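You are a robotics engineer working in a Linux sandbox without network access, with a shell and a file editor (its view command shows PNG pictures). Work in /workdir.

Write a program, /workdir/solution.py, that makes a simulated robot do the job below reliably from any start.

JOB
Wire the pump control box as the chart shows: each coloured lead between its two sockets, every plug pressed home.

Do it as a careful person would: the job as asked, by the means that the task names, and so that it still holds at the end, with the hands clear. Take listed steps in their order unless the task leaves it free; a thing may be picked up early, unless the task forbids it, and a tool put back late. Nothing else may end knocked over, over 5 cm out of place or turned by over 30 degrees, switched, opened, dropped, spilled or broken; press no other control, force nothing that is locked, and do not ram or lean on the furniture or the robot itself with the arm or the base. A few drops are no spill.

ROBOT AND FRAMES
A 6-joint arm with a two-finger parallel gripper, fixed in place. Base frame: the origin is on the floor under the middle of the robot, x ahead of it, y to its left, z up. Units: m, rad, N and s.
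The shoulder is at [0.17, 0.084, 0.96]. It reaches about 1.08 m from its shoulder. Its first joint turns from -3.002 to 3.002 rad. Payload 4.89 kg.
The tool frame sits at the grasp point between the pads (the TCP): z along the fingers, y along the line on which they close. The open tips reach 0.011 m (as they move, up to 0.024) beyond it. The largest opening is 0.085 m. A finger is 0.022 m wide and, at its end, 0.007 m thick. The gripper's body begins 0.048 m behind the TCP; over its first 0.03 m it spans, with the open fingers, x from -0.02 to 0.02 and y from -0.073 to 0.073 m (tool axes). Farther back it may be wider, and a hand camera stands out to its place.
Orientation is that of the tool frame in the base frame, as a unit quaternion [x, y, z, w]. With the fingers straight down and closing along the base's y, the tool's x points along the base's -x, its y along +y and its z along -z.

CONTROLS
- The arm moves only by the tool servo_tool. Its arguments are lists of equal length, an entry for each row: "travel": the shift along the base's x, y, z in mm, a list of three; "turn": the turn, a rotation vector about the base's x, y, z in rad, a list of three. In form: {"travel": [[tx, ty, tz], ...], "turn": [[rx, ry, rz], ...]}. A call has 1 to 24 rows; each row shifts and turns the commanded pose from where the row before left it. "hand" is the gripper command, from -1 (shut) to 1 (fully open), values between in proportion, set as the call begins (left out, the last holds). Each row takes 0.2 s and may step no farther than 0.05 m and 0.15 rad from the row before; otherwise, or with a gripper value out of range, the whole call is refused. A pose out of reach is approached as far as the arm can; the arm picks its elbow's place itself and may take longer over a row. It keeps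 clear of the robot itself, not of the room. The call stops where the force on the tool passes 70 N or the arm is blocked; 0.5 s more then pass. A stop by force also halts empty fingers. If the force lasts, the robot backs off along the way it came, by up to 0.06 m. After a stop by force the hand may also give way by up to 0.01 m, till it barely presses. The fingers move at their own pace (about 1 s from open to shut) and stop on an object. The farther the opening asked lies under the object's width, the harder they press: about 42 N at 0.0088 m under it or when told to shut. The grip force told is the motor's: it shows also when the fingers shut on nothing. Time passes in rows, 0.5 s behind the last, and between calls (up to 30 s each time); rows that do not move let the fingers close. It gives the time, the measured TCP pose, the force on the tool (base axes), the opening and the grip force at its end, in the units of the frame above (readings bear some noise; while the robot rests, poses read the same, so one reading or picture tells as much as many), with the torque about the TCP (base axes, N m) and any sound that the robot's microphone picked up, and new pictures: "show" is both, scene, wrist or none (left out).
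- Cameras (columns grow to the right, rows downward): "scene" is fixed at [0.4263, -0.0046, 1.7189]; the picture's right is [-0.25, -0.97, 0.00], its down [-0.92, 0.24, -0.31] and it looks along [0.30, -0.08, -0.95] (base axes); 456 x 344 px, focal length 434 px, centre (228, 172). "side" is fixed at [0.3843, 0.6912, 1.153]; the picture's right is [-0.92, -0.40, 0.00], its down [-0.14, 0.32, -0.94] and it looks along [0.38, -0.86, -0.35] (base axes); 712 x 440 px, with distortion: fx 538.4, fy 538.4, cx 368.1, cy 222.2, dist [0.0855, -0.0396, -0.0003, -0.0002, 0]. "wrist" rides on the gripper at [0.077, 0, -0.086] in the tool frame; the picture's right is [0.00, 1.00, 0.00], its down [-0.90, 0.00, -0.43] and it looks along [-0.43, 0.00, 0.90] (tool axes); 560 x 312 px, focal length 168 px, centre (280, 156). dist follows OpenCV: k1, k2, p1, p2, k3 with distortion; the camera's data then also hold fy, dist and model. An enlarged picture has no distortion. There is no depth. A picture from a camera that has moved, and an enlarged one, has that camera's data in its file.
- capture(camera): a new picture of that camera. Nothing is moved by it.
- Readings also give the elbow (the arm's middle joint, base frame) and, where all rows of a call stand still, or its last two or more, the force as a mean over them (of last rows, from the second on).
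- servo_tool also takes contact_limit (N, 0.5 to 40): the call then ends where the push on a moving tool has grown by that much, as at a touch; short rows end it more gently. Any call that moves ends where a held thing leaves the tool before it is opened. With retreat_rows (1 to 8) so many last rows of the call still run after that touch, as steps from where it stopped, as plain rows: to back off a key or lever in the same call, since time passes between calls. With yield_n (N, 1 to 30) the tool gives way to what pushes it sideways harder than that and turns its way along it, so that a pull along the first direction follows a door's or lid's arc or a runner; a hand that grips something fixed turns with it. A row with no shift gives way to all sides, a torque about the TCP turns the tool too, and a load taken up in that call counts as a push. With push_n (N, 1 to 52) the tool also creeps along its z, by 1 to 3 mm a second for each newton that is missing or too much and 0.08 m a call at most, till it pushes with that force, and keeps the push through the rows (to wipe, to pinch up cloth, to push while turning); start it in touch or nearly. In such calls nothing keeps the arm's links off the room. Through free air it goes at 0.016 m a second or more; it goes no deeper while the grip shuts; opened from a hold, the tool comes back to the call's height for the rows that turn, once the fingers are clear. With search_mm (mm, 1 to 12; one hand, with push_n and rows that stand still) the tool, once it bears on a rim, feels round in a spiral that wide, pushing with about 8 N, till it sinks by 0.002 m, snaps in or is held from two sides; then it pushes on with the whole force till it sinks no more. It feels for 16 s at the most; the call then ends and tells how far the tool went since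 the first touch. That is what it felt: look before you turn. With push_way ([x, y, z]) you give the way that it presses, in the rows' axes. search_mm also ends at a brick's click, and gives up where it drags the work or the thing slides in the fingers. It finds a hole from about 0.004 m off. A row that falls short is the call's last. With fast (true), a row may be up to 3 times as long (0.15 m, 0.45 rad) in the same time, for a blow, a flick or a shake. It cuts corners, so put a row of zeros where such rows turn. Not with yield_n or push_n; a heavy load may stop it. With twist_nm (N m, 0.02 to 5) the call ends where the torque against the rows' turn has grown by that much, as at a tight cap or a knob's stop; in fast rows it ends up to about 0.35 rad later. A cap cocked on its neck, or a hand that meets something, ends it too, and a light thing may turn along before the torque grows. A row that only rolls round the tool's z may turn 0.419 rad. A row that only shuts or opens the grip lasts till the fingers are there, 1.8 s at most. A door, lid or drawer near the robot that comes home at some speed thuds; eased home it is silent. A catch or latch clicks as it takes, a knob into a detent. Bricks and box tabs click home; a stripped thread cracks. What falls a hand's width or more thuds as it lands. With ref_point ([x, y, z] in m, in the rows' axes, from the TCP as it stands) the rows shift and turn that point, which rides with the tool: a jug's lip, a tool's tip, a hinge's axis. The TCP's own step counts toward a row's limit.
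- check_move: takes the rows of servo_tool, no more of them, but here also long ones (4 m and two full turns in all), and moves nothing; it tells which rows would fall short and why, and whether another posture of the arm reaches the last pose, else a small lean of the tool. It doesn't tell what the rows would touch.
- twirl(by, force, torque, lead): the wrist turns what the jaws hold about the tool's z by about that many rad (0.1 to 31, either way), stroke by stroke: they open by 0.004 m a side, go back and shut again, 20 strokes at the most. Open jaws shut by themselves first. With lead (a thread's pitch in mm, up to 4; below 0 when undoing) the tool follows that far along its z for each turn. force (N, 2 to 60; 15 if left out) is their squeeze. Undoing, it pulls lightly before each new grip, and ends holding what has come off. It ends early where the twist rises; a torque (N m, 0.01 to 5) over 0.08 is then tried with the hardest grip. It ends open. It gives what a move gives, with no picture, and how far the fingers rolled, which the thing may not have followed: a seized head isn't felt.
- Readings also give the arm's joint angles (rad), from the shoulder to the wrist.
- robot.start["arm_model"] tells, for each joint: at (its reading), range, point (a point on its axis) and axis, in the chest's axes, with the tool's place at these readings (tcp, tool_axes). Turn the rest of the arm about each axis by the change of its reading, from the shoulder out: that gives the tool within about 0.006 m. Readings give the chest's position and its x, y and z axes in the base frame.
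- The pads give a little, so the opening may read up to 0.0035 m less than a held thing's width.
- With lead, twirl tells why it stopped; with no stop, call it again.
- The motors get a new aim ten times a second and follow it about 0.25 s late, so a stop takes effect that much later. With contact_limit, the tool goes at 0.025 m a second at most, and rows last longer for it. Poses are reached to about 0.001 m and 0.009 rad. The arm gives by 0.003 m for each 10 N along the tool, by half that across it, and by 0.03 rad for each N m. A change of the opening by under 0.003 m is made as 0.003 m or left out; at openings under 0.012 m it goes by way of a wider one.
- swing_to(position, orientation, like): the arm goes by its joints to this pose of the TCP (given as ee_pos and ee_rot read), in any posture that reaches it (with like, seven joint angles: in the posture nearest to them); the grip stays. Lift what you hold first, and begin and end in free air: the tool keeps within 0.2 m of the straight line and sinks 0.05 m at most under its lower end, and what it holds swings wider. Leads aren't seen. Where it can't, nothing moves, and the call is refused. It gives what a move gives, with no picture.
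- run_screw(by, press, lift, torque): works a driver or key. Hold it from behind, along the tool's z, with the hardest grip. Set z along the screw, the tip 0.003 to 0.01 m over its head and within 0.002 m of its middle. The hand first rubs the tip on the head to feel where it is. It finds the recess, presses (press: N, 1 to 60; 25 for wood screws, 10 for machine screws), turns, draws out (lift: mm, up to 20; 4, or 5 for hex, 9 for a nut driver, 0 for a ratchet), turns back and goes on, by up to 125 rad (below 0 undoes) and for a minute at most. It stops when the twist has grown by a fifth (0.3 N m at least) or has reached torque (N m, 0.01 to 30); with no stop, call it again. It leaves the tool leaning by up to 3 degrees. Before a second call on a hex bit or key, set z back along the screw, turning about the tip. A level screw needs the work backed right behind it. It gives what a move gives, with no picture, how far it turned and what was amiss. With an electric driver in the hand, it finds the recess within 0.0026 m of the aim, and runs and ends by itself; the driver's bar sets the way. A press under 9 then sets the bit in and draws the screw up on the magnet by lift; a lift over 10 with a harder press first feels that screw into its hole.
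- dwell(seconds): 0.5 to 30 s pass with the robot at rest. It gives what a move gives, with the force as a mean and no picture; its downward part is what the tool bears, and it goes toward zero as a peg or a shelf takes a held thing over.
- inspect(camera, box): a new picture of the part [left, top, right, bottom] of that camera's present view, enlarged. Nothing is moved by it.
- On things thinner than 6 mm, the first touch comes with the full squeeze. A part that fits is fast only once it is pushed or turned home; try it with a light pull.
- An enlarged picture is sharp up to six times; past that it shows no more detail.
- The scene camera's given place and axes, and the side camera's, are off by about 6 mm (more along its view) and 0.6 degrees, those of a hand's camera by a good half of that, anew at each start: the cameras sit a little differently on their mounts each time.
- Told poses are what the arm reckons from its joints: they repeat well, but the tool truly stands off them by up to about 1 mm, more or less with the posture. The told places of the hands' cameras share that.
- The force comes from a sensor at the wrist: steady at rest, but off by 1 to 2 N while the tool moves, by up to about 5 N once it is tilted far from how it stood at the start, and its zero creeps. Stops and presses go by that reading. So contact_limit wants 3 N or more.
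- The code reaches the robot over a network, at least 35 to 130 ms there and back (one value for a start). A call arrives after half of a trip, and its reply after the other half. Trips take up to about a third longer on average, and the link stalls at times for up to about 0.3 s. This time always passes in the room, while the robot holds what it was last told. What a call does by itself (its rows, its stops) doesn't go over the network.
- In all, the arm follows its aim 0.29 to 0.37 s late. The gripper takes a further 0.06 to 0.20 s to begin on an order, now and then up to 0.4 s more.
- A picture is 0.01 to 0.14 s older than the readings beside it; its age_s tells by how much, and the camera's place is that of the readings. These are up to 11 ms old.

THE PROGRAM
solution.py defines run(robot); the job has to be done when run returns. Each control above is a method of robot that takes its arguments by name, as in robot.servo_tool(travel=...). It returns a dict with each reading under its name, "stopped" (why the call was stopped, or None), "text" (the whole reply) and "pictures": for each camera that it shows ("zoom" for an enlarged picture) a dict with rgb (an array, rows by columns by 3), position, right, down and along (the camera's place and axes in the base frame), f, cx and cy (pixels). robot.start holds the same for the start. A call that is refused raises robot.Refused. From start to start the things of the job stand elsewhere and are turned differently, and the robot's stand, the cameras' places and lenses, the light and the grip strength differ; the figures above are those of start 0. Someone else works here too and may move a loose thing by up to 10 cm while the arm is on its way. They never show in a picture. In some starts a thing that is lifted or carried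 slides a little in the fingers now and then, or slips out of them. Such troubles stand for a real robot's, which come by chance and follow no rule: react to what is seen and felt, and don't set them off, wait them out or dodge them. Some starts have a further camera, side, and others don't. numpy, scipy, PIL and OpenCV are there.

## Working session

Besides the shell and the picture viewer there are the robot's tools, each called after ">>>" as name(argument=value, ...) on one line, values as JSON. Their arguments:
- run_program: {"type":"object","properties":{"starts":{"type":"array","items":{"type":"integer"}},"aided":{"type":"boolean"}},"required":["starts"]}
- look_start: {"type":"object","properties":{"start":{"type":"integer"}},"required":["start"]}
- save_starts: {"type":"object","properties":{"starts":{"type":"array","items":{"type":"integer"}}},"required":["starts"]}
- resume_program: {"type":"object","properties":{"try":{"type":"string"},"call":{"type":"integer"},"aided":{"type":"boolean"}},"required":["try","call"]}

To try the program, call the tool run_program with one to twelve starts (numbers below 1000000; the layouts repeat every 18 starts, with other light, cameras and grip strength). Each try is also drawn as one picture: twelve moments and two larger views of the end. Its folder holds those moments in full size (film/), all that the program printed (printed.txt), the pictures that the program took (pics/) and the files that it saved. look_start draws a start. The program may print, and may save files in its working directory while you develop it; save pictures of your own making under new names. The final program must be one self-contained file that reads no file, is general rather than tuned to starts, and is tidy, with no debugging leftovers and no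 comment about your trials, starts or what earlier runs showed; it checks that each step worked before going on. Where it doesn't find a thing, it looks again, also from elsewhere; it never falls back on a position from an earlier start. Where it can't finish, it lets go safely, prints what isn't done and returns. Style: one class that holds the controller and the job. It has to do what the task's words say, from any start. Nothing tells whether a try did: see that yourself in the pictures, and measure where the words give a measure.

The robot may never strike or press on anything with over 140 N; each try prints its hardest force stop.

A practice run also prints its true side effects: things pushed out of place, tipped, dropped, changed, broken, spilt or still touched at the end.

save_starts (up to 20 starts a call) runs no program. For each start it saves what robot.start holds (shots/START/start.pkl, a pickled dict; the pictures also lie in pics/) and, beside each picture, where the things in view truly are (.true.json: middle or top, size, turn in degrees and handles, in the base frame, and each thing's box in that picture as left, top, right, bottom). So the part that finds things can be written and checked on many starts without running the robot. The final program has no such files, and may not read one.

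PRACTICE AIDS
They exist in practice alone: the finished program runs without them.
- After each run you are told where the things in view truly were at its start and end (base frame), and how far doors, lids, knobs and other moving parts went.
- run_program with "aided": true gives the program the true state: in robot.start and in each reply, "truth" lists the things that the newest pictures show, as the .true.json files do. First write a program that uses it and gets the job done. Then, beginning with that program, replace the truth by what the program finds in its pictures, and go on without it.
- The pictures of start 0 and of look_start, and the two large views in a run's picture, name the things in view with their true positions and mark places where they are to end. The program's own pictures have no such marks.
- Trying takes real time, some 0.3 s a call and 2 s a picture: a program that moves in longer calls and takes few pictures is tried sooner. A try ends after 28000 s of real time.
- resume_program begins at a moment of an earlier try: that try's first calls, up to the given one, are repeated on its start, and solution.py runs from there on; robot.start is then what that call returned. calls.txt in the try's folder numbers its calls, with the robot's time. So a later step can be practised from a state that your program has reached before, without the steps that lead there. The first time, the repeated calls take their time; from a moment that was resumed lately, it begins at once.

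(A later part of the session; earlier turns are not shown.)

```bash
cd /workdir; wc dev/job.py; cat solution.py; sed -n 1,420p dev/job.py
```

```text
 1190  7315 60040 dev/job.py
import sys; sys.path.insert(0,'/workdir/dev')
from dbg import *
def run(robot):
    s=Dbg.load(robot,'017_start0_brown'); s.rep=lambda t:0
    s.held=pickle.load(open('/workdir/runs/017_start0/v185.pkl','rb'))['held']
    def push(f,n=2,**k):
        t=s.state['clock']
        s.state=s.robot.servo_tool(travel=[[0,0,0]]*n,turn=[[0,0,0]]*n,push_n=f,push_way=[0,0,-1],**k)
        z=s.loc(in_room(s.pose,s.held).shoulder)-LAYOUT[0]*1000
        print('   ',f,k,round(s.state['clock']-t,1),z.round(1),s.state['wrist_force'],s.state.get('mean force'),[x[:30] for x in s.state['text'].split('\n') if x.startswith(('heard','stop'))],end=''); return z[2]
    for off in ((0,0),(1,0),(-1,0),(0,1.5),(2,0),(-2,0),(0,-2.5),(3,0),(-3,0),(0,0)):
        print('\n',off,end='')
        over=upright_pose(s.held,s.sockets()[0]+(PIN+0.002)*UP+s.box_axes@np.r_[off,0]/1000,s.front)
        s.servo([over],0.015)
        z=push(8,8)
        if z<6.5: push(22,8)
        else: push(22,1,search_mm=5)
        s.servo([shifted(s.pose,(over[0]-s.pose[0])*UP+0.004*UP)])
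"""Wires the pump control box as its chart shows, guided by the wrist camera and by touch."""
from collections import namedtuple
from itertools import product

import cv2
import numpy as np
from scipy.optimize import least_squares
from scipy.spatial.transform import Rotation

UP = np.array([0.0, 0.0, 1.0])

# The box, in mm from the middle of its socket tops: towards its back, towards its left.
SOCKETS = {
    "mains L": (51, 116), "mains N": (-5, 116), "mains E": (-61, 116),
    "switch IN": (53, 62), "switch OUT": (53, 24), "overload IN": (53, -24), "overload OUT": (53, -62),
    "motor COM": (58, -116), "motor START": (16, -116), "motor MAIN": (-26, -116), "motor E": (-68, -116),
    "capacitor A": (-27, 46), "capacitor B": (-27, 0), "capacitor C": (-27, -46)}
NAMES = list(SOCKETS)
LAYOUT = np.array([(*place, 0) for place in SOCKETS.values()]) / 1000
# Its solid parts as front, back, right, left and top: five socket blocks, then walls, glands and feet.
PARTS = np.array([
    (-87, 87, 96, 136, 0), (26, 87, 4, 82, 0), (26, 87, -82, -4, 0), (-57, 8, -71, 71, 0), (-94, 90, -136, -96, 0),
    (-113, 105, 146, 150, -8), (-113, 105, -150, -146, -8), (-113, -109, -150, 150, -8), (101, 105, -150, 150, -8),
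    (23, 47, 150, 168, -10), (23, 47, -168, -150, -10), (-113, 105, -150, 150, -38),
    (-133, 125, 98, 122, -36), (-133, 125, -122, -98, -36)]) / 1000
BOX_HEIGHT = 0.042
CHART_TILT, CHART_SCALE = np.radians(60), 1.135

# A plug is told by its shoulder, where the pin leaves the body, and its axis from there to the cable.
Plug = namedtuple("Plug", "shoulder axis")
# A grasp: the side of the plug that the hand is on, and the angle in degrees from the fingers to the pin.
Grasp = namedtuple("Grasp", "plug side pitch depth")
PIN, BODY, RADIUS = 0.0095, 0.024, 0.0065
SPREAD = 0.042  # between the plugs of a lead at rest
COLOURS = {
    "brown": (0.49, 0.30, 0.21), "red": (0.64, 0.18, 0.18), "orange": (0.58, 0.32, 0.10),
    "green": (0.22, 0.55, 0.23), "blue": (0.15, 0.29, 0.56), "purple": (0.32, 0.20, 0.48),
    "black": (0.333, 0.333, 0.334)}
BENCH_TINTS = ((0.37, 0.35, 0.28), (0.40, 0.36, 0.24), (0.47, 0.38, 0.15))

# The hand, in tool axes.
EYE = np.array([0.077, 0, -0.086])
EYE_AXES = np.array([[0, -0.9026, -0.4305], [1, 0, 0], [0, -0.4305, 0.9026]])
PAD_CORNER = np.array([-0.011, 0, 0.024])
WIDE, AJAR, SHUT = 0.085, 0.025, 0.0


def unit(v):
    v = np.asarray(v, float)
    return v / (np.linalg.norm(v, axis=-1, keepdims=True) + 1e-12)


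def spin(vector):
    return Rotation.from_rotvec(vector).as_matrix()


def frame(z, x):
    z = unit(z)
    x = unit(x - z * np.dot(x, z))
    return np.column_stack([x, np.cross(z, x), z])


def project(view, points):
    d = (points - view["eye"]) @ view["axes"]
    return view["centre"] + view["f"] * d[..., :2] / np.maximum(d[..., 2:], 1e-3)


def sample(image, pixels):
    flat = pixels.reshape(-1, 2).astype(np.float32)
    grid = np.pad(flat, ((0, -len(flat) % 256), (0, 0))).reshape(-1, 256, 2)
    values = cv2.remap(image, grid, None, cv2.INTER_LINEAR, borderMode=cv2.BORDER_REPLICATE)
    return values.reshape(-1, *image.shape[2:])[:len(flat)].reshape(*pixels.shape[:-1], *image.shape[2:])


def in_view(view, pixels, margin=0):
    height, width = view["rgb"].shape[:2]
    return np.all((pixels >= margin) & (pixels <= np.array([width, height]) - 1 - margin), axis=-1)


def mounted(view, mount):
    """The view with the camera's told place corrected by a shift and a turn in its own axes."""
    eye, axes = view["told"]
    return dict(view, eye=eye + axes @ mount[:3], axes=axes @ spin(mount[3:]))


def plane_grid(origin, axes, half, step):
    a, b = (np.arange(-round(h / step), round(h / step) + 1) * step for h in np.broadcast_to(half, 2))
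    return origin + a[:, None, None] * axes[:, 0] + b[None, :, None] * axes[:, 1]


def block_of_points(low, high, step):
    return np.stack(np.meshgrid(*(np.arange(a, b, step) for a, b in zip(low, high))), -1).reshape(-1, 3)


def peaks(score, threshold, size, most):
    rows, cols = np.nonzero((score >= cv2.dilate(score, np.ones((size, size)))) & (score > threshold))
    order = np.argsort(-score[rows, cols])[:most]
    return rows[order], cols[order]


def ring_score(view, grid, step):
    """How much each point of a level grid looks like the middle of a socket's brass ring."""
    pixels = project(view, grid)
    rgb = sample(view["rgb"], pixels)
    yellow = (rgb[..., :2].mean(-1) - rgb[..., 2]) / (rgb.mean(-1) + 40)
    n = round(0.008 / step)
    r = np.hypot(*np.mgrid[-n:n + 1, -n:n + 1]) * step
    ring = np.clip((0.001 - abs(r - 0.005)) / max(step, 0.0005) + 0.5, 0, 1).astype(np.float32)
    return np.pad(cv2.matchTemplate(yellow, ring, cv2.TM_CCOEFF_NORMED), n) * in_view(view, pixels, 8)


def find_ring(view, point, reach):
    """The middle of the ring within reach of the point and level with it, or None."""
    step = 0.00025
    grid = plane_grid(point, np.eye(3), reach + 0.008, step)
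    score = ring_score(view, grid, step)
    r, c = np.unravel_index(np.argmax(score), score.shape)
    if score[r, c] < 0.5 or score[r - 1:r + 2, c - 1:c + 2].min() <= 0:
        return None
    offset = [0.5 * (a - b) / (a - 2 * score[r, c] + b - 1e-9) * step
              for a, b in (score[[r - 1, r + 1], c], score[r, [c - 1, c + 1]])]
    return grid[r, c] + [*offset, 0]


def find_dots(view, origin, axes):
    """The middles of the printed dots on a sheet in the given plane."""
    grid = plane_grid(origin, axes, (0.25, 0.36), 0.001)
    pixels = project(view, grid)
    ink = np.log(sample(view["rgb"], pixels).min(-1) + 25)
    dot = np.clip(np.hypot(*np.mgrid[-13:14, -13:14]) - 7, 0, 1).astype(np.float32)
    score = np.pad(cv2.matchTemplate(ink, dot, cv2.TM_CCOEFF_NORMED), 13) * in_view(view, pixels, 5)
    return grid[peaks(score, 0.55, 15, 26)]


def match_layout(points, tolerance, scales):
    """Pairs of socket and point for the best way to shift, turn and scale the sockets onto 2-D points."""
    z, m = points @ [1, 1j], LAYOUT[:, :2] @ [1, 1j]
    i, j = np.triu_indices(len(z), 1)
    k, n = np.nonzero(abs(m[:, None] - m) > 0.1)
    turn = (z[j] - z[i])[:, None] / (m[n] - m[k])
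    shift = z[i][:, None] - turn * m[k]
    likely = (abs(turn) > scales[0]) & (abs(turn) < scales[1])
    if not likely.any():
        return []
    placed = (turn[likely][:, None] * m + shift[likely][:, None]).astype(np.complex64)
    gap = np.full(placed.shape, np.inf, np.float32)
    for point in z.astype(np.complex64):
        np.minimum(gap, abs(placed - point), out=gap)
    best = np.argmax(np.clip(1 - (gap / tolerance) ** 2, 0, 1).sum(1))
    return [(s, np.argmin(abs(z - placed[best, s]))) for s in np.nonzero(gap[best] < tolerance)[0]]


def tint_distance(rgb, reference):
    """How far white-balanced pixels are from a hue, allowing for some sheen."""
    level = rgb.mean(-1, keepdims=True)
    tint = (rgb - level) / (3 * level + 15)
    reference = np.float32(reference) - np.float32(1 / 3)
    share = np.clip(tint @ reference / (reference @ reference + 1e-9), 0.7, 1.25)
    return np.linalg.norm(tint - share[..., None] * reference, axis=-1)


def with_colour(view, colour, white):
    """The view with a map, from 0 to 1, of where it shows the colour; NaN where that cannot be told."""
    rgb = cv2.GaussianBlur(view["rgb"], (0, 0), 0.8) / np.float32(white / white.mean())
    own = tint_distance(rgb, COLOURS[colour])
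    if colour != "black":
        others = [tint for name, tint in COLOURS.items() if name != colour] + list(BENCH_TINTS)
        shown = np.clip(0.5 + (np.min([tint_distance(rgb, tint) for tint in others], 0) - own) / 0.04, 0, 1)
        return dict(view, smooth=rgb, map=np.float32(np.where(view["fingers"], np.nan, shown)))

    def filtered(image, how, width):
        size = int(width * view["f"] / view["range"]) | 1
        return cv2.morphologyEx(image, how, np.ones((size, size)))

    level = rgb.mean(-1)
    dark = np.clip(np.log(0.75 * (filtered(level, cv2.MORPH_CLOSE, 0.04) + 5) / (level + 5)) / np.log(1.5), 0, 1)
    shown = filtered(dark * np.clip((0.11 - own) / 0.05, 0, 1), cv2.MORPH_CLOSE, 0.0025)
    unsure = view["fingers"] | view["hollows"] & (shown > 0.3)
    return dict(view, smooth=rgb, map=np.float32(np.where(unsure, np.nan, shown)))


def covered(view, *solids):
    """Which pixels the convex solids, each given by its corners, cover."""
    mask = np.zeros(view["rgb"].shape[:2], np.uint8)
    for corners in solids:
        cv2.fillConvexPoly(mask, cv2.convexHull(np.int32(np.round(project(view, corners)))), 1)
    return mask > 0


def finger_corners(opening):
    y = opening / 2
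    tip = np.sqrt(0.057 ** 2 - (y - RADIUS) ** 2) - 0.033
    outline = ((y, tip), (y + 0.008, tip), (y + 0.022, tip - 0.025), (0.075, -0.05), (y, -0.05))
    return np.array([[(x, sign * y, z) for x in (-0.012, 0.012) for y, z in outline] for sign in (-1, 1)])


def plug_outline():
    """Points of a plug's outline: place along it, radius, angle round it and the way out of it."""
    rows = [(s, 6.28 if s < 12 else 6.42, 0, 0, 1) for s in (2.5, 5, 8, 11, 14, 17, 19.5, 21.5)]
    rows += [(28, 3.65, 0, 0, 1), (31, 3.1, 0, 0, 1), (36, 1.9, 0, 0, 1), (23.5, 6.0, 35, 1, 0.6)]
    rows += [(0, 6.2, -angle, -1, 0.3) for angle in (35, 50, 60)]
    rows = np.array(rows + [(s, r, 180 - angle, t, -n) for s, r, angle, t, n in rows], float)
    return rows[:, 0] / 1000, rows[:, 1] / 1000, np.radians(rows[:, 2]), unit(rows[:, 3:])


OUTLINE = plug_outline()


def outline_pixels(view, shoulder, axis, offsets):
    """For many plug poses, where the outline shows when it is moved outwards by each of the offsets."""
    along, radius, angle, normal = OUTLINE
    sight = unit(shoulder + BODY / 2 * axis - view["eye"])
    side = unit(np.cross(axis, sight))
    lengthwise = np.cross(sight, side)
    rim = np.cross(axis, side)
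    rim *= np.sign(np.sum(rim * lengthwise, -1, keepdims=True))
    basis = np.stack([shoulder, axis, side, rim, lengthwise], 1)
    none = np.zeros_like(along)
    edge = np.column_stack([none + 1, along, radius * np.cos(angle), radius * np.sin(angle), none])
    out = np.column_stack([none, none, normal[:, 1], none, normal[:, 0]])
    probes = np.vstack([edge + out * np.maximum(offset, -radius)[:, None] for offset in offsets])
    return project(view, probes @ basis).reshape(len(axis), len(offsets), -1, 2)


def colour_at(view, pixels):
    return np.where(in_view(view, pixels), sample(view["map"], pixels), np.nan)


def plug_score(view, shoulder, axis, margin):
    """For many plug poses, how well the view's colour lies inside their outline and ends at it."""
    inside, outside = colour_at(view, outline_pixels(view, shoulder, axis, (-margin, margin))).swapaxes(0, 1)
    core = colour_at(view, project(view, shoulder[:, None] + axis[:, None] * np.arange(0.003, 0.03, 0.006)[:, None]))
    return 0.75 * np.nan_to_num(inside - outside).mean(1) + 0.25 * np.nan_to_num(core).mean(1)


def score_of(views, plug):
    return np.mean([plug_score(view, plug.shoulder[None], plug.axis[None], 0.0012)[0] for view in views])


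def plug_edges(view, plug, reach):
    """The sharp edges near the plug's outline: which points have one, its pixel and its normal."""
    offsets = np.arange(-reach - 0.0008, reach + 0.0009, 0.0002)
    pixels = outline_pixels(view, plug.shoulder[None], plug.axis[None], offsets)[0]
    shown, rgb = colour_at(view, pixels), np.sqrt(sample(view["smooth"], pixels))
    border = np.nan_to_num(shown[:-8] * (1 - 0.85 * shown[8:]))
    weight = np.linalg.norm(rgb[5:-3] - rgb[3:-5], axis=-1) ** 3 * border
    places = np.arange(len(weight))[:, None]
    best = weight.argmax(0)
    weight = weight * (abs(places - best) <= 4)
    clean = (weight.max(0) > 0.005) & (best > 0) & (best < len(weight) - 1) & np.isfinite(shown).all(0)
    edge = np.sum(weight[..., None] * pixels[4:-4], 0) / (weight.sum(0)[:, None] + 1e-9)
    return clean, edge[clean], unit(pixels[-1] - pixels[0])[clean]


def fit_plug(views, plug, placing):
    """The plug moved so that its outline lies on the edges in the views."""
    def moved(x):
        change = x @ placing.freedom
        axis = unit(plug.axis + change[3:])
        return Plug(middle(plug) + change[:3] - BODY / 2 * axis, axis)

    def misfit(x):
        shoulder, axis = moved(x)
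        errors = [np.sum((outline_pixels(view, shoulder[None], axis[None], [0])[0, 0, clean] - edge) * normal, -1)
                  * np.linalg.norm(shoulder - view["eye"]) / view["f"] / 0.0002 for view, (clean, edge, normal) in zip(views, edges)]
        return np.concatenate(errors + [x])

    x = np.zeros(len(placing.freedom))
    for reach in (0.004, 0.003, 0.002, 0.0014):
        edges = [plug_edges(view, moved(x), reach) for view in views]
        x = least_squares(misfit, x, loss="soft_l1" if reach > 0.002 else "cauchy", max_nfev=12).x
    return moved(x)


def directions(count, lowest):
    """Directions spread evenly over the sphere, down to the given height on it."""
    k = np.arange(count)
    rise = 1 - (1 - lowest) * (k + 0.5) / count
    return np.column_stack([np.sqrt(1 - rise ** 2) * np.cos(2.39996 * k), np.sqrt(1 - rise ** 2) * np.sin(2.39996 * k), rise])


# How a plug may be placed: the axes worth trying, and its likely shifts and axis changes from there.
Placing = namedtuple("Placing", "axes freedom")
ANYHOW = Placing(directions(130, -0.6), np.diag([0.005, 0.005, 0.005, 0.3, 0.3, 0.3]))
LYING = Placing(spin(np.outer(np.arange(24) * np.pi / 12, UP))[:, :, 0], ANYHOW.freedom[[0, 1, 3, 4]])
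HANGING = Placing(directions(14, 0.92), np.diag([0.03, 0.03, 0.03, 0.1, 0.1, 0.1]))
IN_SOCKET = Placing(UP[None], ANYHOW.freedom[[2]])


def middle(plug):
    return plug.shoulder + BODY / 2 * plug.axis


def tip(plug):
    return plug.shoulder - PIN * plug.axis


def distinct(found):
    """The plugs from the best scored on, each only once."""
    kept = []
    for score, plug in sorted(found, key=lambda scored: -scored[0]):
        if all(np.linalg.norm(middle(plug) - middle(other)) > 0.011 for _, other in kept):
            kept.append((score, plug))
    return kept


def find_plugs(views, points, placing):
    """Scored plugs whose middles are near the points, the best first."""
    thickness = np.zeros(len(points))
    for view in views:
        sure, maybe = view["map"] > 0.4, ~(view["map"] <= 0.4) & ~view["fingers"]
        inside = np.dstack([cv2.distanceTransform(np.uint8(mask), cv2.DIST_L2, 5) for mask in (sure, maybe)])
        pixels = project(view, points)
        depth = sample(inside, pixels).T * ((points - view["eye"]) @ view["axes"][:, 2]) / view["f"]
        keep = in_view(view, pixels) & (depth[1] > 0.003)
        points, thickness = points[keep], (thickness + np.minimum(depth[0], 0.006))[keep]
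        if not len(points):
            return []
    seeds = points[np.argsort(-thickness)][:np.sum(thickness > 0.002 * len(views)) + 1]
    seeds = seeds[np.sort(np.unique(np.round(seeds / 0.004), axis=0, return_index=True)[1])][:45000 // len(placing.axes)]
    centre, axis = np.repeat(seeds, len(placing.axes), 0), np.tile(placing.axes, (len(seeds), 1))
    shoulder = centre - BODY / 2 * axis
    score = np.mean([plug_score(view, shoulder, axis, 0.0025) for view in views], 0)
    found = []
    while len(found) < 6 and score.max() > 0.3:
        i = np.argmax(score)
        plug = fit_plug(views, Plug(shoulder[i], axis[i]), placing)
        found.append((score_of(views, plug), plug))
        score[(np.linalg.norm(centre - centre[i], axis=1) < 0.013) & (axis @ axis[i] > 0)] = 0
    return distinct(found)


def hand_balls(opening):
    """Balls (x, y, z, radius in tool axes) that stand for the fingers, the gripper and its camera."""
    y = opening / 2
    balls = [(x, y + out, z, 0) for x in (-0.011, 0, 0.011)
             for out, z in ((0, 0.0236), (0.007, 0.0236), (0, 0.016), (0.008, 0.016), (0, 0.008), (0.011, 0.008))]
    balls += [(0, y + 0.006, -0.004, 0.012), (0, y + 0.016, -0.022, 0.015), (0, 0.046, -0.045, 0.02),
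              (0, 0.03, -0.068, 0.024), (-0.04, 0.004, -0.1, 0.026)]
    balls += [(x, -y, z, r) for x, y, z, r in balls]
    balls += [(0, 0, -0.066, 0.026), (0, 0, -0.1, 0.041), (0, 0, -0.14, 0.045), (0, 0, -0.19, 0.048),
              (0.083, 0, -0.098, 0.025), (0.055, 0, -0.11, 0.02)]
    return np.array(balls)


def plug_balls(plug):
    return np.array([(*(plug.shoulder + s * plug.axis), r) for s, r in
                     ((-0.007, 0.0025), (0.004, RADIUS), (0.012, RADIUS), (0.02, RADIUS), (0.03, 0.004))])


def grasp_pose(grasp):
    """The tool's pose for a grasp, with the pads' foremost corner the grasp's depth beyond the plug's axis."""
    (shoulder, axis), pitch = grasp.plug, np.radians(grasp.pitch)
    side = frame(axis, grasp.side)[:, 0]
    R = frame(-np.cos(pitch) * axis - np.sin(pitch) * side, -np.sin(pitch) * axis + np.cos(pitch) * side)
    corner = shoulder + (0.003 + 0.022 * np.sin(pitch)) * axis - (grasp.depth + 0.022 * min(0, np.cos(pitch))) * side
    return corner - R @ PAD_CORNER, R


def partner_side(grasp, plugs):
    """To which side, along the tool's y, the lead's other plug lies."""
    return np.sign(sum((plug.shoulder - grasp.plug.shoulder) @ grasp_pose(grasp)[1][:, 1] for plug in plugs))


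def way_off(side):
    """The way on which the hand comes to a plug and leaves it."""
    return unit(side + 0.4 * UP)


def upright_pose(held, point, side):
    """The tool's pose that stands the held plug's shoulder on the point, with the hand to that side."""
    R = frame(UP, side) @ frame(held.axis, -UP).T
    return point - R @ held.shoulder, R


def laid_pose(held, plug):
    """The tool's pose that lays the held plug as the given one, with the hand above it."""
    R = frame(plug.axis, UP) @ frame(held.axis, -UP).T
    return plug.shoulder - R @ held.shoulder, R


def twist(grasp, lean):
    """The cost of turning a standing plug about its axis between the grasp and the socket."""
    return 0.6 * (1 - grasp.side @ lean) * abs(grasp.plug.axis[2])


def shortfall(value, wanted):
    return np.maximum(0, 1 - value / wanted)


def cheapest(options):
    """Of pairs of cost and choice, the choice that costs least; None if there is none."""
    return min(options, key=lambda option: option[0], default=(0, None))[1]


def in_hand(pose, plug):
    p, R = pose
    return Plug((plug.shoulder - p) @ R * [1, 0, 1], unit(plug.axis @ R * [1, 0, 1]))


def in_room(pose, held):
    p, R = pose
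    return Plug(p + R @ held.shoulder, R @ held.axis)


def shifted(pose, by):
    return pose[0] + by, pose[1]


def view_pose(point, side, elevation, distance):
    """The tool's pose from which the camera sees the point a little beyond the fingertips."""
    look, lean = np.radians([elevation, elevation + 11])
    R = frame(-np.cos(lean) * side - np.sin(lean) * UP, np.sin(lean) * side - np.cos(lean) * UP)
    return point + (np.cos(look) * side + np.sin(look) * UP) * distance - R @ EYE, R


class Unfinished(Exception):
    """The job cannot go on."""
```

```bash
cd /workdir; sed -n 420,820p dev/job.py
```

```text
class BoxWiring:
    def __init__(self, robot):
        self.robot = robot
        self.state = robot.start
        self.mount = np.zeros(6)
        self.box = None
        self.chart = None
        self.white = np.ones(3)
        self.wiring = {}
        self.seated = set()
        self.loose = {}
        self.overview = []
        self.held = None
        self.tried = []
        self.brush_cables = False
        self.measure_arm(robot.start)

    # The arm

    def measure_arm(self, start):
        model = start["arm_model"]
        point, axis = np.array(model["point"]), np.array(model["axis"])
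        self.shoulder = np.array(start["chest position"]) + point[0]
        self.upper_arm, self.forearm = np.linalg.norm(np.cross(point[3:5] - point[[1, 3]], axis[1]), axis=1)
        self.wrist_offset = (point[6] - point[0]) @ axis[1]
        self.wrist_link = (point[5] - point[6]) @ axis[5]
        self.hand_length = (model["tcp"] - point[5]) @ axis[6]
        self.roll_limit = model["range"][6][1] - 0.08

    @property
    def pose(self):
        return np.array(self.state["ee_pos"]), Rotation.from_quat(self.state["ee_rot"]).as_matrix()

    def wrist(self, p, z):
        """For a tool's place and z: the wrist's middle, the axis of the elbow and that of the wrist link."""
        centre = p - self.hand_length * z
        x, y, _ = centre - self.shoulder
        heading = np.arctan2(y, x) - np.arcsin(min(1, self.wrist_offset / np.hypot(x, y)))
        across = np.array([-np.sin(heading), np.cos(heading), 0])
        return centre, across, unit(np.cross(across, z))

    def roll(self, pose):
        p, R = pose
        link = self.wrist(p, R[:, 2])[2]
        return np.arctan2(-link @ R[:, 1], link @ R[:, 0])

    def slack(self, pose):
        """How much farther the arm could stretch at the pose; below 0 where it cannot take it."""
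        p, R = pose
        centre, across, link = self.wrist(p, R[:, 2])
        stretch = np.linalg.norm(centre + self.wrist_link * link - self.wrist_offset * across - self.shoulder)
        if abs(self.roll(pose)) > self.roll_limit or abs(across @ R[:, 2]) > 0.94 or stretch < 0.17:
            return -1
        return self.upper_arm + self.forearm - 0.008 - stretch

    def rows(self, poses, step=0.04):
        """Poses a row apart from the present one through the given ones, without winding up the wrist."""
        rows = []
        for a, b in zip([self.pose] + poses, poses):
            rolls = np.array([self.roll(a), self.roll(b)])
            n = int(np.linalg.norm(b[0] - a[0]) / step) + 1
            while True:
                leg = [a]
                for t in np.arange(1, n + 1) / n:
                    p, z = a[0] + t * (b[0] - a[0]), unit(a[1][:, 2] + t * (b[1][:, 2] - a[1][:, 2]))
                    leg.append((p, frame(z, self.wrist(p, z)[2]) @ spin(UP * (rolls @ [1 - t, t]))))
                turn = max(np.arccos(min(1, (np.sum(u[1] * v[1]) - 1) / 2)) for u, v in zip(leg, leg[1:]))
                if turn < 0.145:
                    break
                n = max(n + 1, int(n * turn / 0.145))
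            rows += leg[1:]
        return rows

    def servo(self, poses, step=0.04, **options):
        """Moves straight through the poses; tells whether the move ran to its end."""
        rows = [self.pose] + self.rows(poses, step)
        travel = [((b[0] - a[0]) * 1000).tolist() for a, b in zip(rows, rows[1:])]
        turn = [Rotation.from_matrix(b[1] @ a[1].T).as_rotvec().tolist() for a, b in zip(rows, rows[1:])]
        for i in range(0, len(travel), 24):
            self.state = self.robot.servo_tool(travel=travel[i:i + 24], turn=turn[i:i + 24], **options)
            if self.state["stopped"]:
                return False
        return True

    def stay(self, **options):
        self.state = self.robot.servo_tool(travel=[[0, 0, 0]], turn=[[0, 0, 0]], **options)

    def grip(self, opening):
        if abs(self.state["opening"] - opening) > 0.002:
            self.stay(hand=2 * opening / WIDE - 1)

    def let_hang(self):
        """Waits for a carried lead to stop swinging."""
        self.state = self.robot.dwell(seconds=3)

    # The room

    @property
    def box_axes(self):
        return spin(UP * self.box[3])

    @property
    def front(self):
        return -self.box_axes[:, 0]

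    @property
    def bench(self):
        return self.box[2] - BOX_HEIGHT

    def sockets(self, box=None):
        box = self.box if box is None else box
        return box[:3] + LAYOUT @ spin(UP * box[3]).T

    def distance_to_fixtures(self, points):
        """Each point's distance from the box and the chart; below 0 inside them."""
        u, v, z = ((points - self.box[:3]) @ self.box_axes).T[..., None]
        front, back, right, left, top = PARTS.T
        out = np.array([np.maximum(front - u, u - back), np.maximum(right - v, v - left), z - top])
        distance = (np.linalg.norm(np.maximum(out, 0), axis=0) + np.minimum(out.max(0), 0)).min(1)
        if self.chart is not None:
            origin, axes = self.chart
            _, lateral, off = ((points - origin) @ axes).T
            out = np.array([off - 0.01, abs(lateral) - 0.222, points[:, 2] - origin[2] - 0.15])
            distance = np.minimum(distance, np.linalg.norm(np.maximum(out, 0), axis=0) + np.minimum(out.max(0), 0))
        return distance

    def standing_plugs(self):
        balls = [plug_balls(Plug(point, UP)) for point in self.sockets()[sorted(self.seated)]]
        return np.vstack(balls + [np.zeros((0, 4))])

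    def arches(self):
        """Balls along the bows that the cables of the wired leads make."""
        balls = [np.zeros((0, 4))]
        for pair in self.wiring.values():
            if self.seated.issuperset(pair):
                a, b = self.sockets()[list(pair)]
                t = np.linspace(0.1, np.pi - 0.1, 21)[:, None]
                bow = a + (b - a) * (1 - np.cos(t)) / 2 + UP * (0.035 + 0.072 * np.sin(t) ** 0.6)
                balls.append(np.column_stack([bow, np.full(len(bow), 0.004)]))
        return np.vstack(balls)

    def body(self, pose, opening, held=None):
        """Balls for the hand, the wrist and the held plug at a pose."""
        p, R = pose
        balls = hand_balls(opening) if held is None else np.vstack([hand_balls(2 * RADIUS), plug_balls(held)])
        centre, across, link = self.wrist(p, R[:, 2])
        joint = centre + self.wrist_link * link
        wrist = [(*point, 0.062) for point in (centre, joint, joint - self.wrist_offset * across)]
        return np.vstack([np.column_stack([p + balls[:, :3] @ R.T, balls[:, 3]]), wrist])

    @staticmethod
    def gap(balls, others):
        if not len(others):
            return 1.0
        return (np.linalg.norm(balls[:, None, :3] - others[:, :3], axis=-1) - balls[:, 3:] - others[:, 3]).min()

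    def clearance(self, balls):
        """The room between the balls and the box, the chart and the seated plugs."""
        return min((self.distance_to_fixtures(balls[:, :3]) - balls[:, 3]).min(), self.gap(balls, self.standing_plugs()))

    def within_reach(self, pose):
        """The pose drawn towards the robot till the arm reaches it with ease."""
        for _ in range(20):
            if not -1 < self.slack(pose) < 0.02:
                break
            pose = shifted(pose, 0.015 * unit((self.shoulder - pose[0]) * [1, 1, 0]))
        return pose

    def route_cost(self, route):
        rows = self.rows(route, 0.02)
        if min(self.slack(pose) for pose in rows) < -0.004:
            return np.inf
        arches, cost = self.arches(), 0.02 * len(rows)
        for pose in rows:
            balls = self.body(pose, self.state["opening"], self.held)
            room = min(self.clearance(balls), (balls[:, 2] - balls[:, 3]).min() - self.bench)
            cost += 3 * max(0, 1 - room / 0.015) ** 2 + 0.3 * max(0, 1 - self.gap(balls, arches) / 0.015)
        return cost

    def travel(self, goal, heights=(0, 0.08, 0.14, 0.2)):
        """Goes to the goal by the clearest of a few ways, at these heights over the sockets."""
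        routes = []
        for height, out in product(heights, (0, 0.06)):
            corners = [self.within_reach((np.r_[p[:2], max(p[2], self.box[2] + height)] + out * self.front, R))
                       for p, R in (self.pose, goal)]
            routes.append(corners + [goal] if height or out else [goal])
        costs = [self.route_cost(route) for route in routes]
        return min(costs) < np.inf and self.servo(routes[np.argmin(costs)])

    # Looking

    def picture(self, point, half):
        """An enlarged wrist picture that reaches at least this far round the point."""
        p, R = self.pose
        lens = self.robot.start["pictures"]["wrist"]
        height, width = lens["rgb"].shape[:2]
        d = (point - p - R @ EYE) @ R @ EYE_AXES
        size = np.clip(half * lens["f"] / d[2], height / 12, height / 2) * np.array([width / height, 1])
        centre = np.clip([lens["cx"], lens["cy"]] + lens["f"] * d[:2] / d[2], size, [width, height] - size)
        box = np.round(np.r_[centre - size, centre + size]).astype(int).tolist()
        shot = self.robot.inspect(camera="wrist", box=box)["pictures"]["zoom"]
        axes = np.column_stack([shot[name] for name in ("right", "down", "along")])
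        view = {"rgb": shot["rgb"].astype(np.float32), "f": shot["f"], "range": d[2],
                "centre": np.array([shot["cx"], shot["cy"]]) - 0.5, "told": (np.array(shot["position"]), axes)}
        view = mounted(view, self.mount)
        return dict(view, fingers=covered(view, *(p + finger_corners(self.state["opening"]) @ R.T)))

    def colour_view(self, view, colour):
        """The view with its map of the colour, for which the dark hollows of the box do not count as black."""
        def corners(part, grown, bottom):
            front, back, right, left, top = part + grown * np.array([-1, 1, -1, 1, 0])
            return self.box[:3] + np.array(list(product((front, back), (right, left), (top, bottom)))) @ self.box_axes.T

        whole = [corners(np.r_[PARTS[11, :4], 0], 0.002, -BOX_HEIGHT)]
        whole += [corners(gland, 0.004, -BOX_HEIGHT) for gland in PARTS[9:11]]
        hollows = covered(view, *whole) & ~covered(view, *(corners(block, -0.001, 0) for block in PARTS[:5]))
        return with_colour(dict(view, hollows=hollows), colour, self.white)

    def round_from_front(self, degrees):
        return spin(UP * np.radians(degrees)) @ self.front

    def spot_box(self, view, near):
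        """The box's place and turn from its rings in one picture, or None."""
        grid = plane_grid(near, np.eye(3), 0.3, 0.0008)
        points = grid[peaks(ring_score(view, grid, 0.0008), 0.35, 15, 30)]
        pairs = match_layout(points[:, :2], 0.003, (0.7, 1.4))
        if len(pairs) < 8:
            return None
        s, k = np.array(pairs).T
        a, b = LAYOUT[s, :2] @ [1, 1j], points[k, :2] @ [1, 1j]
        yaw = np.angle(np.sum((b - b.mean()) * np.conj(a - a.mean())))
        seen = project(view, points[k])
        return least_squares(lambda box: (project(view, self.sockets(box)[s]) - seen).ravel(),
                             np.r_[points[k].mean(0), yaw]).x

    def find_box(self):
        """Looks where the fixed camera points, then round about, till the sockets are seen."""
        scene = self.robot.start["pictures"]["scene"]
        aim = scene["position"] + scene["along"] * (0.78 - scene["position"][2]) / scene["along"][2]
        towards = -unit(aim * [1, 1, 0])
        self.servo([(np.r_[self.pose[0][:2], 1.1], self.pose[1])])
        for aside, nearer, elevation in ((0, 0, 75), (0, 0, 58), (0.2, 0, 65), (-0.2, 0, 65), (0, 0.15, 65), (0, -0.15, 55)):
            point = aim + aside * np.cross(UP, towards) + nearer * towards
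            self.servo([self.within_reach(view_pose(point, towards, elevation, 0.42))])
            self.box = self.spot_box(self.picture(point, 0.19), point)
            if self.box is not None:
                return
        raise Unfinished("the control box was not found")

    def calibrate(self):
        """Fits the box's place and the camera's mount to the rings as seen from several sides."""
        views = []
        for turn, elevation in ((60, 55), (0, 42), (0, 82), (-60, 55), (-30, 45), (30, 65), (-30, 65)):
            self.travel(self.within_reach(view_pose(self.box[:3], self.round_from_front(turn), elevation, 0.25)))
            views.append(self.picture(self.box[:3], 0.1))
            if len(views) >= 4 and [self.fit_rings(views, reach) for reach in (0.012, 0.004)][1]:
                return
        raise Unfinished("the sockets could not be measured")

    def fit_rings(self, views, reach):
        sightings = []
        for view in views:
            view = mounted(view, self.mount)
            rings = {s: find_ring(view, point, reach) for s, point in enumerate(self.sockets())}
            rings = {s: ring for s, ring in rings.items() if ring is not None}
            if rings:
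                sightings.append((view, list(rings), project(view, np.array(list(rings.values())))))

        def misfit(x):
            sockets = self.sockets(x[6:])
            errors = [(project(mounted(view, x[:6]), sockets[s]) - seen).ravel() * 250 / view["f"]
                      for view, s, seen in sightings]
            return np.concatenate(errors + [x[:3] / 0.003, x[3:6] / 0.006])

        fit = least_squares(misfit, np.r_[self.mount, self.box], loss="soft_l1", x_scale=0.01)
        self.mount, self.box = fit.x[:6], fit.x[6:]
        return len(fit.fun) > 70 and np.median(abs(fit.fun)) < 0.25

    def spot_chart(self, view, near):
        """The chart's place and axes from the dots that stand for the sockets, or None."""
        for yaw in (0, -0.2, 0.2, -0.4, 0.4):
            axes = spin(UP * (self.box[3] + yaw)) @ spin([0, -CHART_TILT, 0])
            dots = find_dots(view, near, axes)
            pairs = match_layout(((dots - near) @ axes)[:, :2], 0.01, (0.8, 1.6))
            if len(pairs) < 11:
                continue
            s, k = np.array(pairs).T
            seen = project(view, dots[k])
            fit = least_squares(lambda x: (project(view, x[:3] + CHART_SCALE * LAYOUT[s] @ (spin(x[3:]) @ axes).T)
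                                           - seen).ravel(), np.r_[near, 0, 0, 0], loss="soft_l1")
            if np.median(abs(fit.fun)) < 1.5:
                return fit.x[:3], spin(fit.x[3:]) @ axes
        return None

    def read_chart(self):
        """Learns from the colours of the chart's dots which lead joins which sockets."""
        near = self.box[:3] - 0.27 * self.front + 0.08 * UP
        for turn, elevation, distance in ((0, 35, 0.5), (15, 45, 0.45), (-15, 45, 0.45), (0, 25, 0.58)):
            self.travel(view_pose(near, self.round_from_front(turn), elevation, distance))
            view = self.picture(near, 0.22)
            self.chart = self.spot_chart(view, near)
            if self.chart is None:
                continue
            origin, axes = self.chart
            image = cv2.blur(view["rgb"], (3, 3))
            margins = np.array([(u, v, 0) for u in np.linspace(-0.1, 0.1, 9) for v in (-0.19, 0.19)])
            self.white = np.median(sample(image, project(view, origin + margins @ axes.T)), 0)
            dots = sample(image, project(view, origin + CHART_SCALE * LAYOUT @ axes.T)) / self.white * 200
            nearest = np.argmin([tint_distance(dots, tint) for tint in COLOURS.values()], 0)
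            wiring = {colour: tuple(np.nonzero(nearest == i)[0]) for i, colour in enumerate(COLOURS)}
            if all(len(pair) == 2 for pair in wiring.values()):
                self.wiring = wiring
                return
        raise Unfinished("the chart could not be read")

    def over_box(self, points):
        u, v, _ = ((points - self.box[:3]) @ self.box_axes).T
        return (abs(u + 0.004) < 0.113) & (abs(v) < 0.154)

    def survey(self):
        """Looks over the bench and the box from above and notes where each lead's plugs seem to lie."""
        self.grip(WIDE)
        left = self.box_axes[:, 1] * (1 if (self.pose[0] - self.box[:3]) @ self.box_axes[:, 1] > 0 else -1)
        self.overview = []
        for aside, shifts in ((0.3, (-0.14, 0.14)), (0, (0.04,)), (-0.3, (-0.14, 0.14))):
            point = self.box[:3] + aside * left + 0.03 * self.front - BOX_HEIGHT * UP
            self.travel(self.within_reach(view_pose(point, self.front, 78, 0.45)))
            self.overview += [self.picture(point + shift * self.front, 0.16) for shift in shifts]
        grid = plane_grid(self.box[:3] + (RADIUS - BOX_HEIGHT) * UP, self.box_axes, (0.36, 0.6), 0.002).reshape(-1, 3)
        grid[self.over_box(grid)] += BOX_HEIGHT * UP
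        grid = grid[self.distance_to_fixtures(grid) > 0.002]
        for colour, pair in self.wiring.items():
            if not self.seated.issuperset(pair):
                found = [scored for view in self.overview
                         for scored in find_plugs([self.colour_view(view, colour)], grid, LYING)]
                self.loose[colour] = [scored for scored in distinct(found) if not self.by_seated(middle(scored[1]), 0.02)]

    def bare(self, points):
        """Which points the last survey showed as bare bench."""
        bare = np.zeros(len(points), bool)
        images = [cv2.blur(view["rgb"], (3, 3)) / np.float32(self.white / self.white.mean()) for view in self.overview]
        bench = np.median(np.concatenate([image[::8, ::8].reshape(-1, 3) for image in images]), 0)
        for view, image in zip(self.overview, images):
            alike = (tint_distance(image, bench / bench.sum()) < 0.035) & (image.mean(-1) > 0.5 * bench.mean())
            pixels = project(view, points)
            bare |= in_view(view, pixels) & (sample(cv2.erode(np.uint8(alike), np.ones((9, 9))), pixels) > 0)
        return bare

    def by_seated(self, points, within):
        """Which points lie at a plug that is already home."""
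        offsets = points[..., None, :] - self.sockets()[list(self.seated)]
        return np.any((np.hypot(offsets[..., 0], offsets[..., 1]) < within) & (abs(offsets[..., 2] - 0.02) < 0.025), -1)

    def settle(self, views, plug):
        """The plug fitted to the views, and laid flat on the bench if that fits about as well."""
        plug = fit_plug(views, plug, ANYHOW)
        if middle(plug)[2] < self.bench + RADIUS + 0.005 and abs(plug.axis[2]) < 0.4:
            flat = Plug(np.r_[plug.shoulder[:2], self.bench + RADIUS], unit(plug.axis * [1, 1, 0]))
            flat = fit_plug(views, flat, LYING)
            if score_of(views, flat) > score_of(views, plug) - 0.06:
                return flat
        return plug

    def look_from(self, point, turn, elevation, half):
        """A picture of the point from about that side and height, steeper where the arm has no room."""
        for steeper, distance in ((0, 0.25), (10, 0.25), (20, 0.27), (30, 0.32)):
            pose = view_pose(point, self.round_from_front(turn), min(elevation + steeper, 79), distance)
            pose = self.within_reach(pose)
            if self.clearance(self.body(pose, self.state["opening"])) > 0.02 and self.travel(pose):
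                break
        return self.picture(point, half)

    def look_at(self, colour, point, elevations):
        """The loose plugs of the colour round the point, and the views from two sides that show them."""
        turn = 26 if (self.pose[0] - point) @ self.box_axes[:, 1] < 0 else -26
        views = [self.colour_view(self.look_from(point, sign * turn, elevation, 0.07), colour)
                 for sign, elevation in zip((1, -1), elevations)]

        def free(points):
            inside = (self.distance_to_fixtures(points) < 0.003) | (points[:, 2] < self.bench + 0.003)
            return ~inside & ~self.by_seated(points, 0.01)

        points = block_of_points((-0.08, -0.08, RADIUS), (0.08, 0.08, 0.1), 0.003) + [*point[:2], self.bench]
        plugs = [self.settle(views, plug) for score, plug in find_plugs(views, points[free(points)], ANYHOW) if score > 0.35]
        found = distinct([(score_of(views, plug) - 0.12 * self.times_tried(middle(plug), 0.004), plug)
                          for plug in plugs if free(middle(plug)[None])])
        return [(score, plug) for score, plug in found if score > max(0.45, found[0][0] - 0.25)], views

    def searches(self, colour):
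        """Points to look at, and from which heights: where the lead was last seen, then all over the bench."""
        for fresh in (False, True):
            if fresh:
                self.survey()
            guesses, looked = [middle(plug) for _, plug in self.loose.get(colour, [])], []
            for guess in guesses[:4 if fresh else 1]:
                point = np.mean([other for other in guesses[:2] + [guess] if np.linalg.norm(other - guess) < 0.06], 0)
                if all(np.linalg.norm(point - other) > 0.04 for other in looked):
                    looked.append(point)
                    over_box = [(70, 55), (38, 26)] if fresh else [(22, 13), (62, 45)]
                    for elevations in over_box if self.over_box(point) else [(70, 50)]:
```

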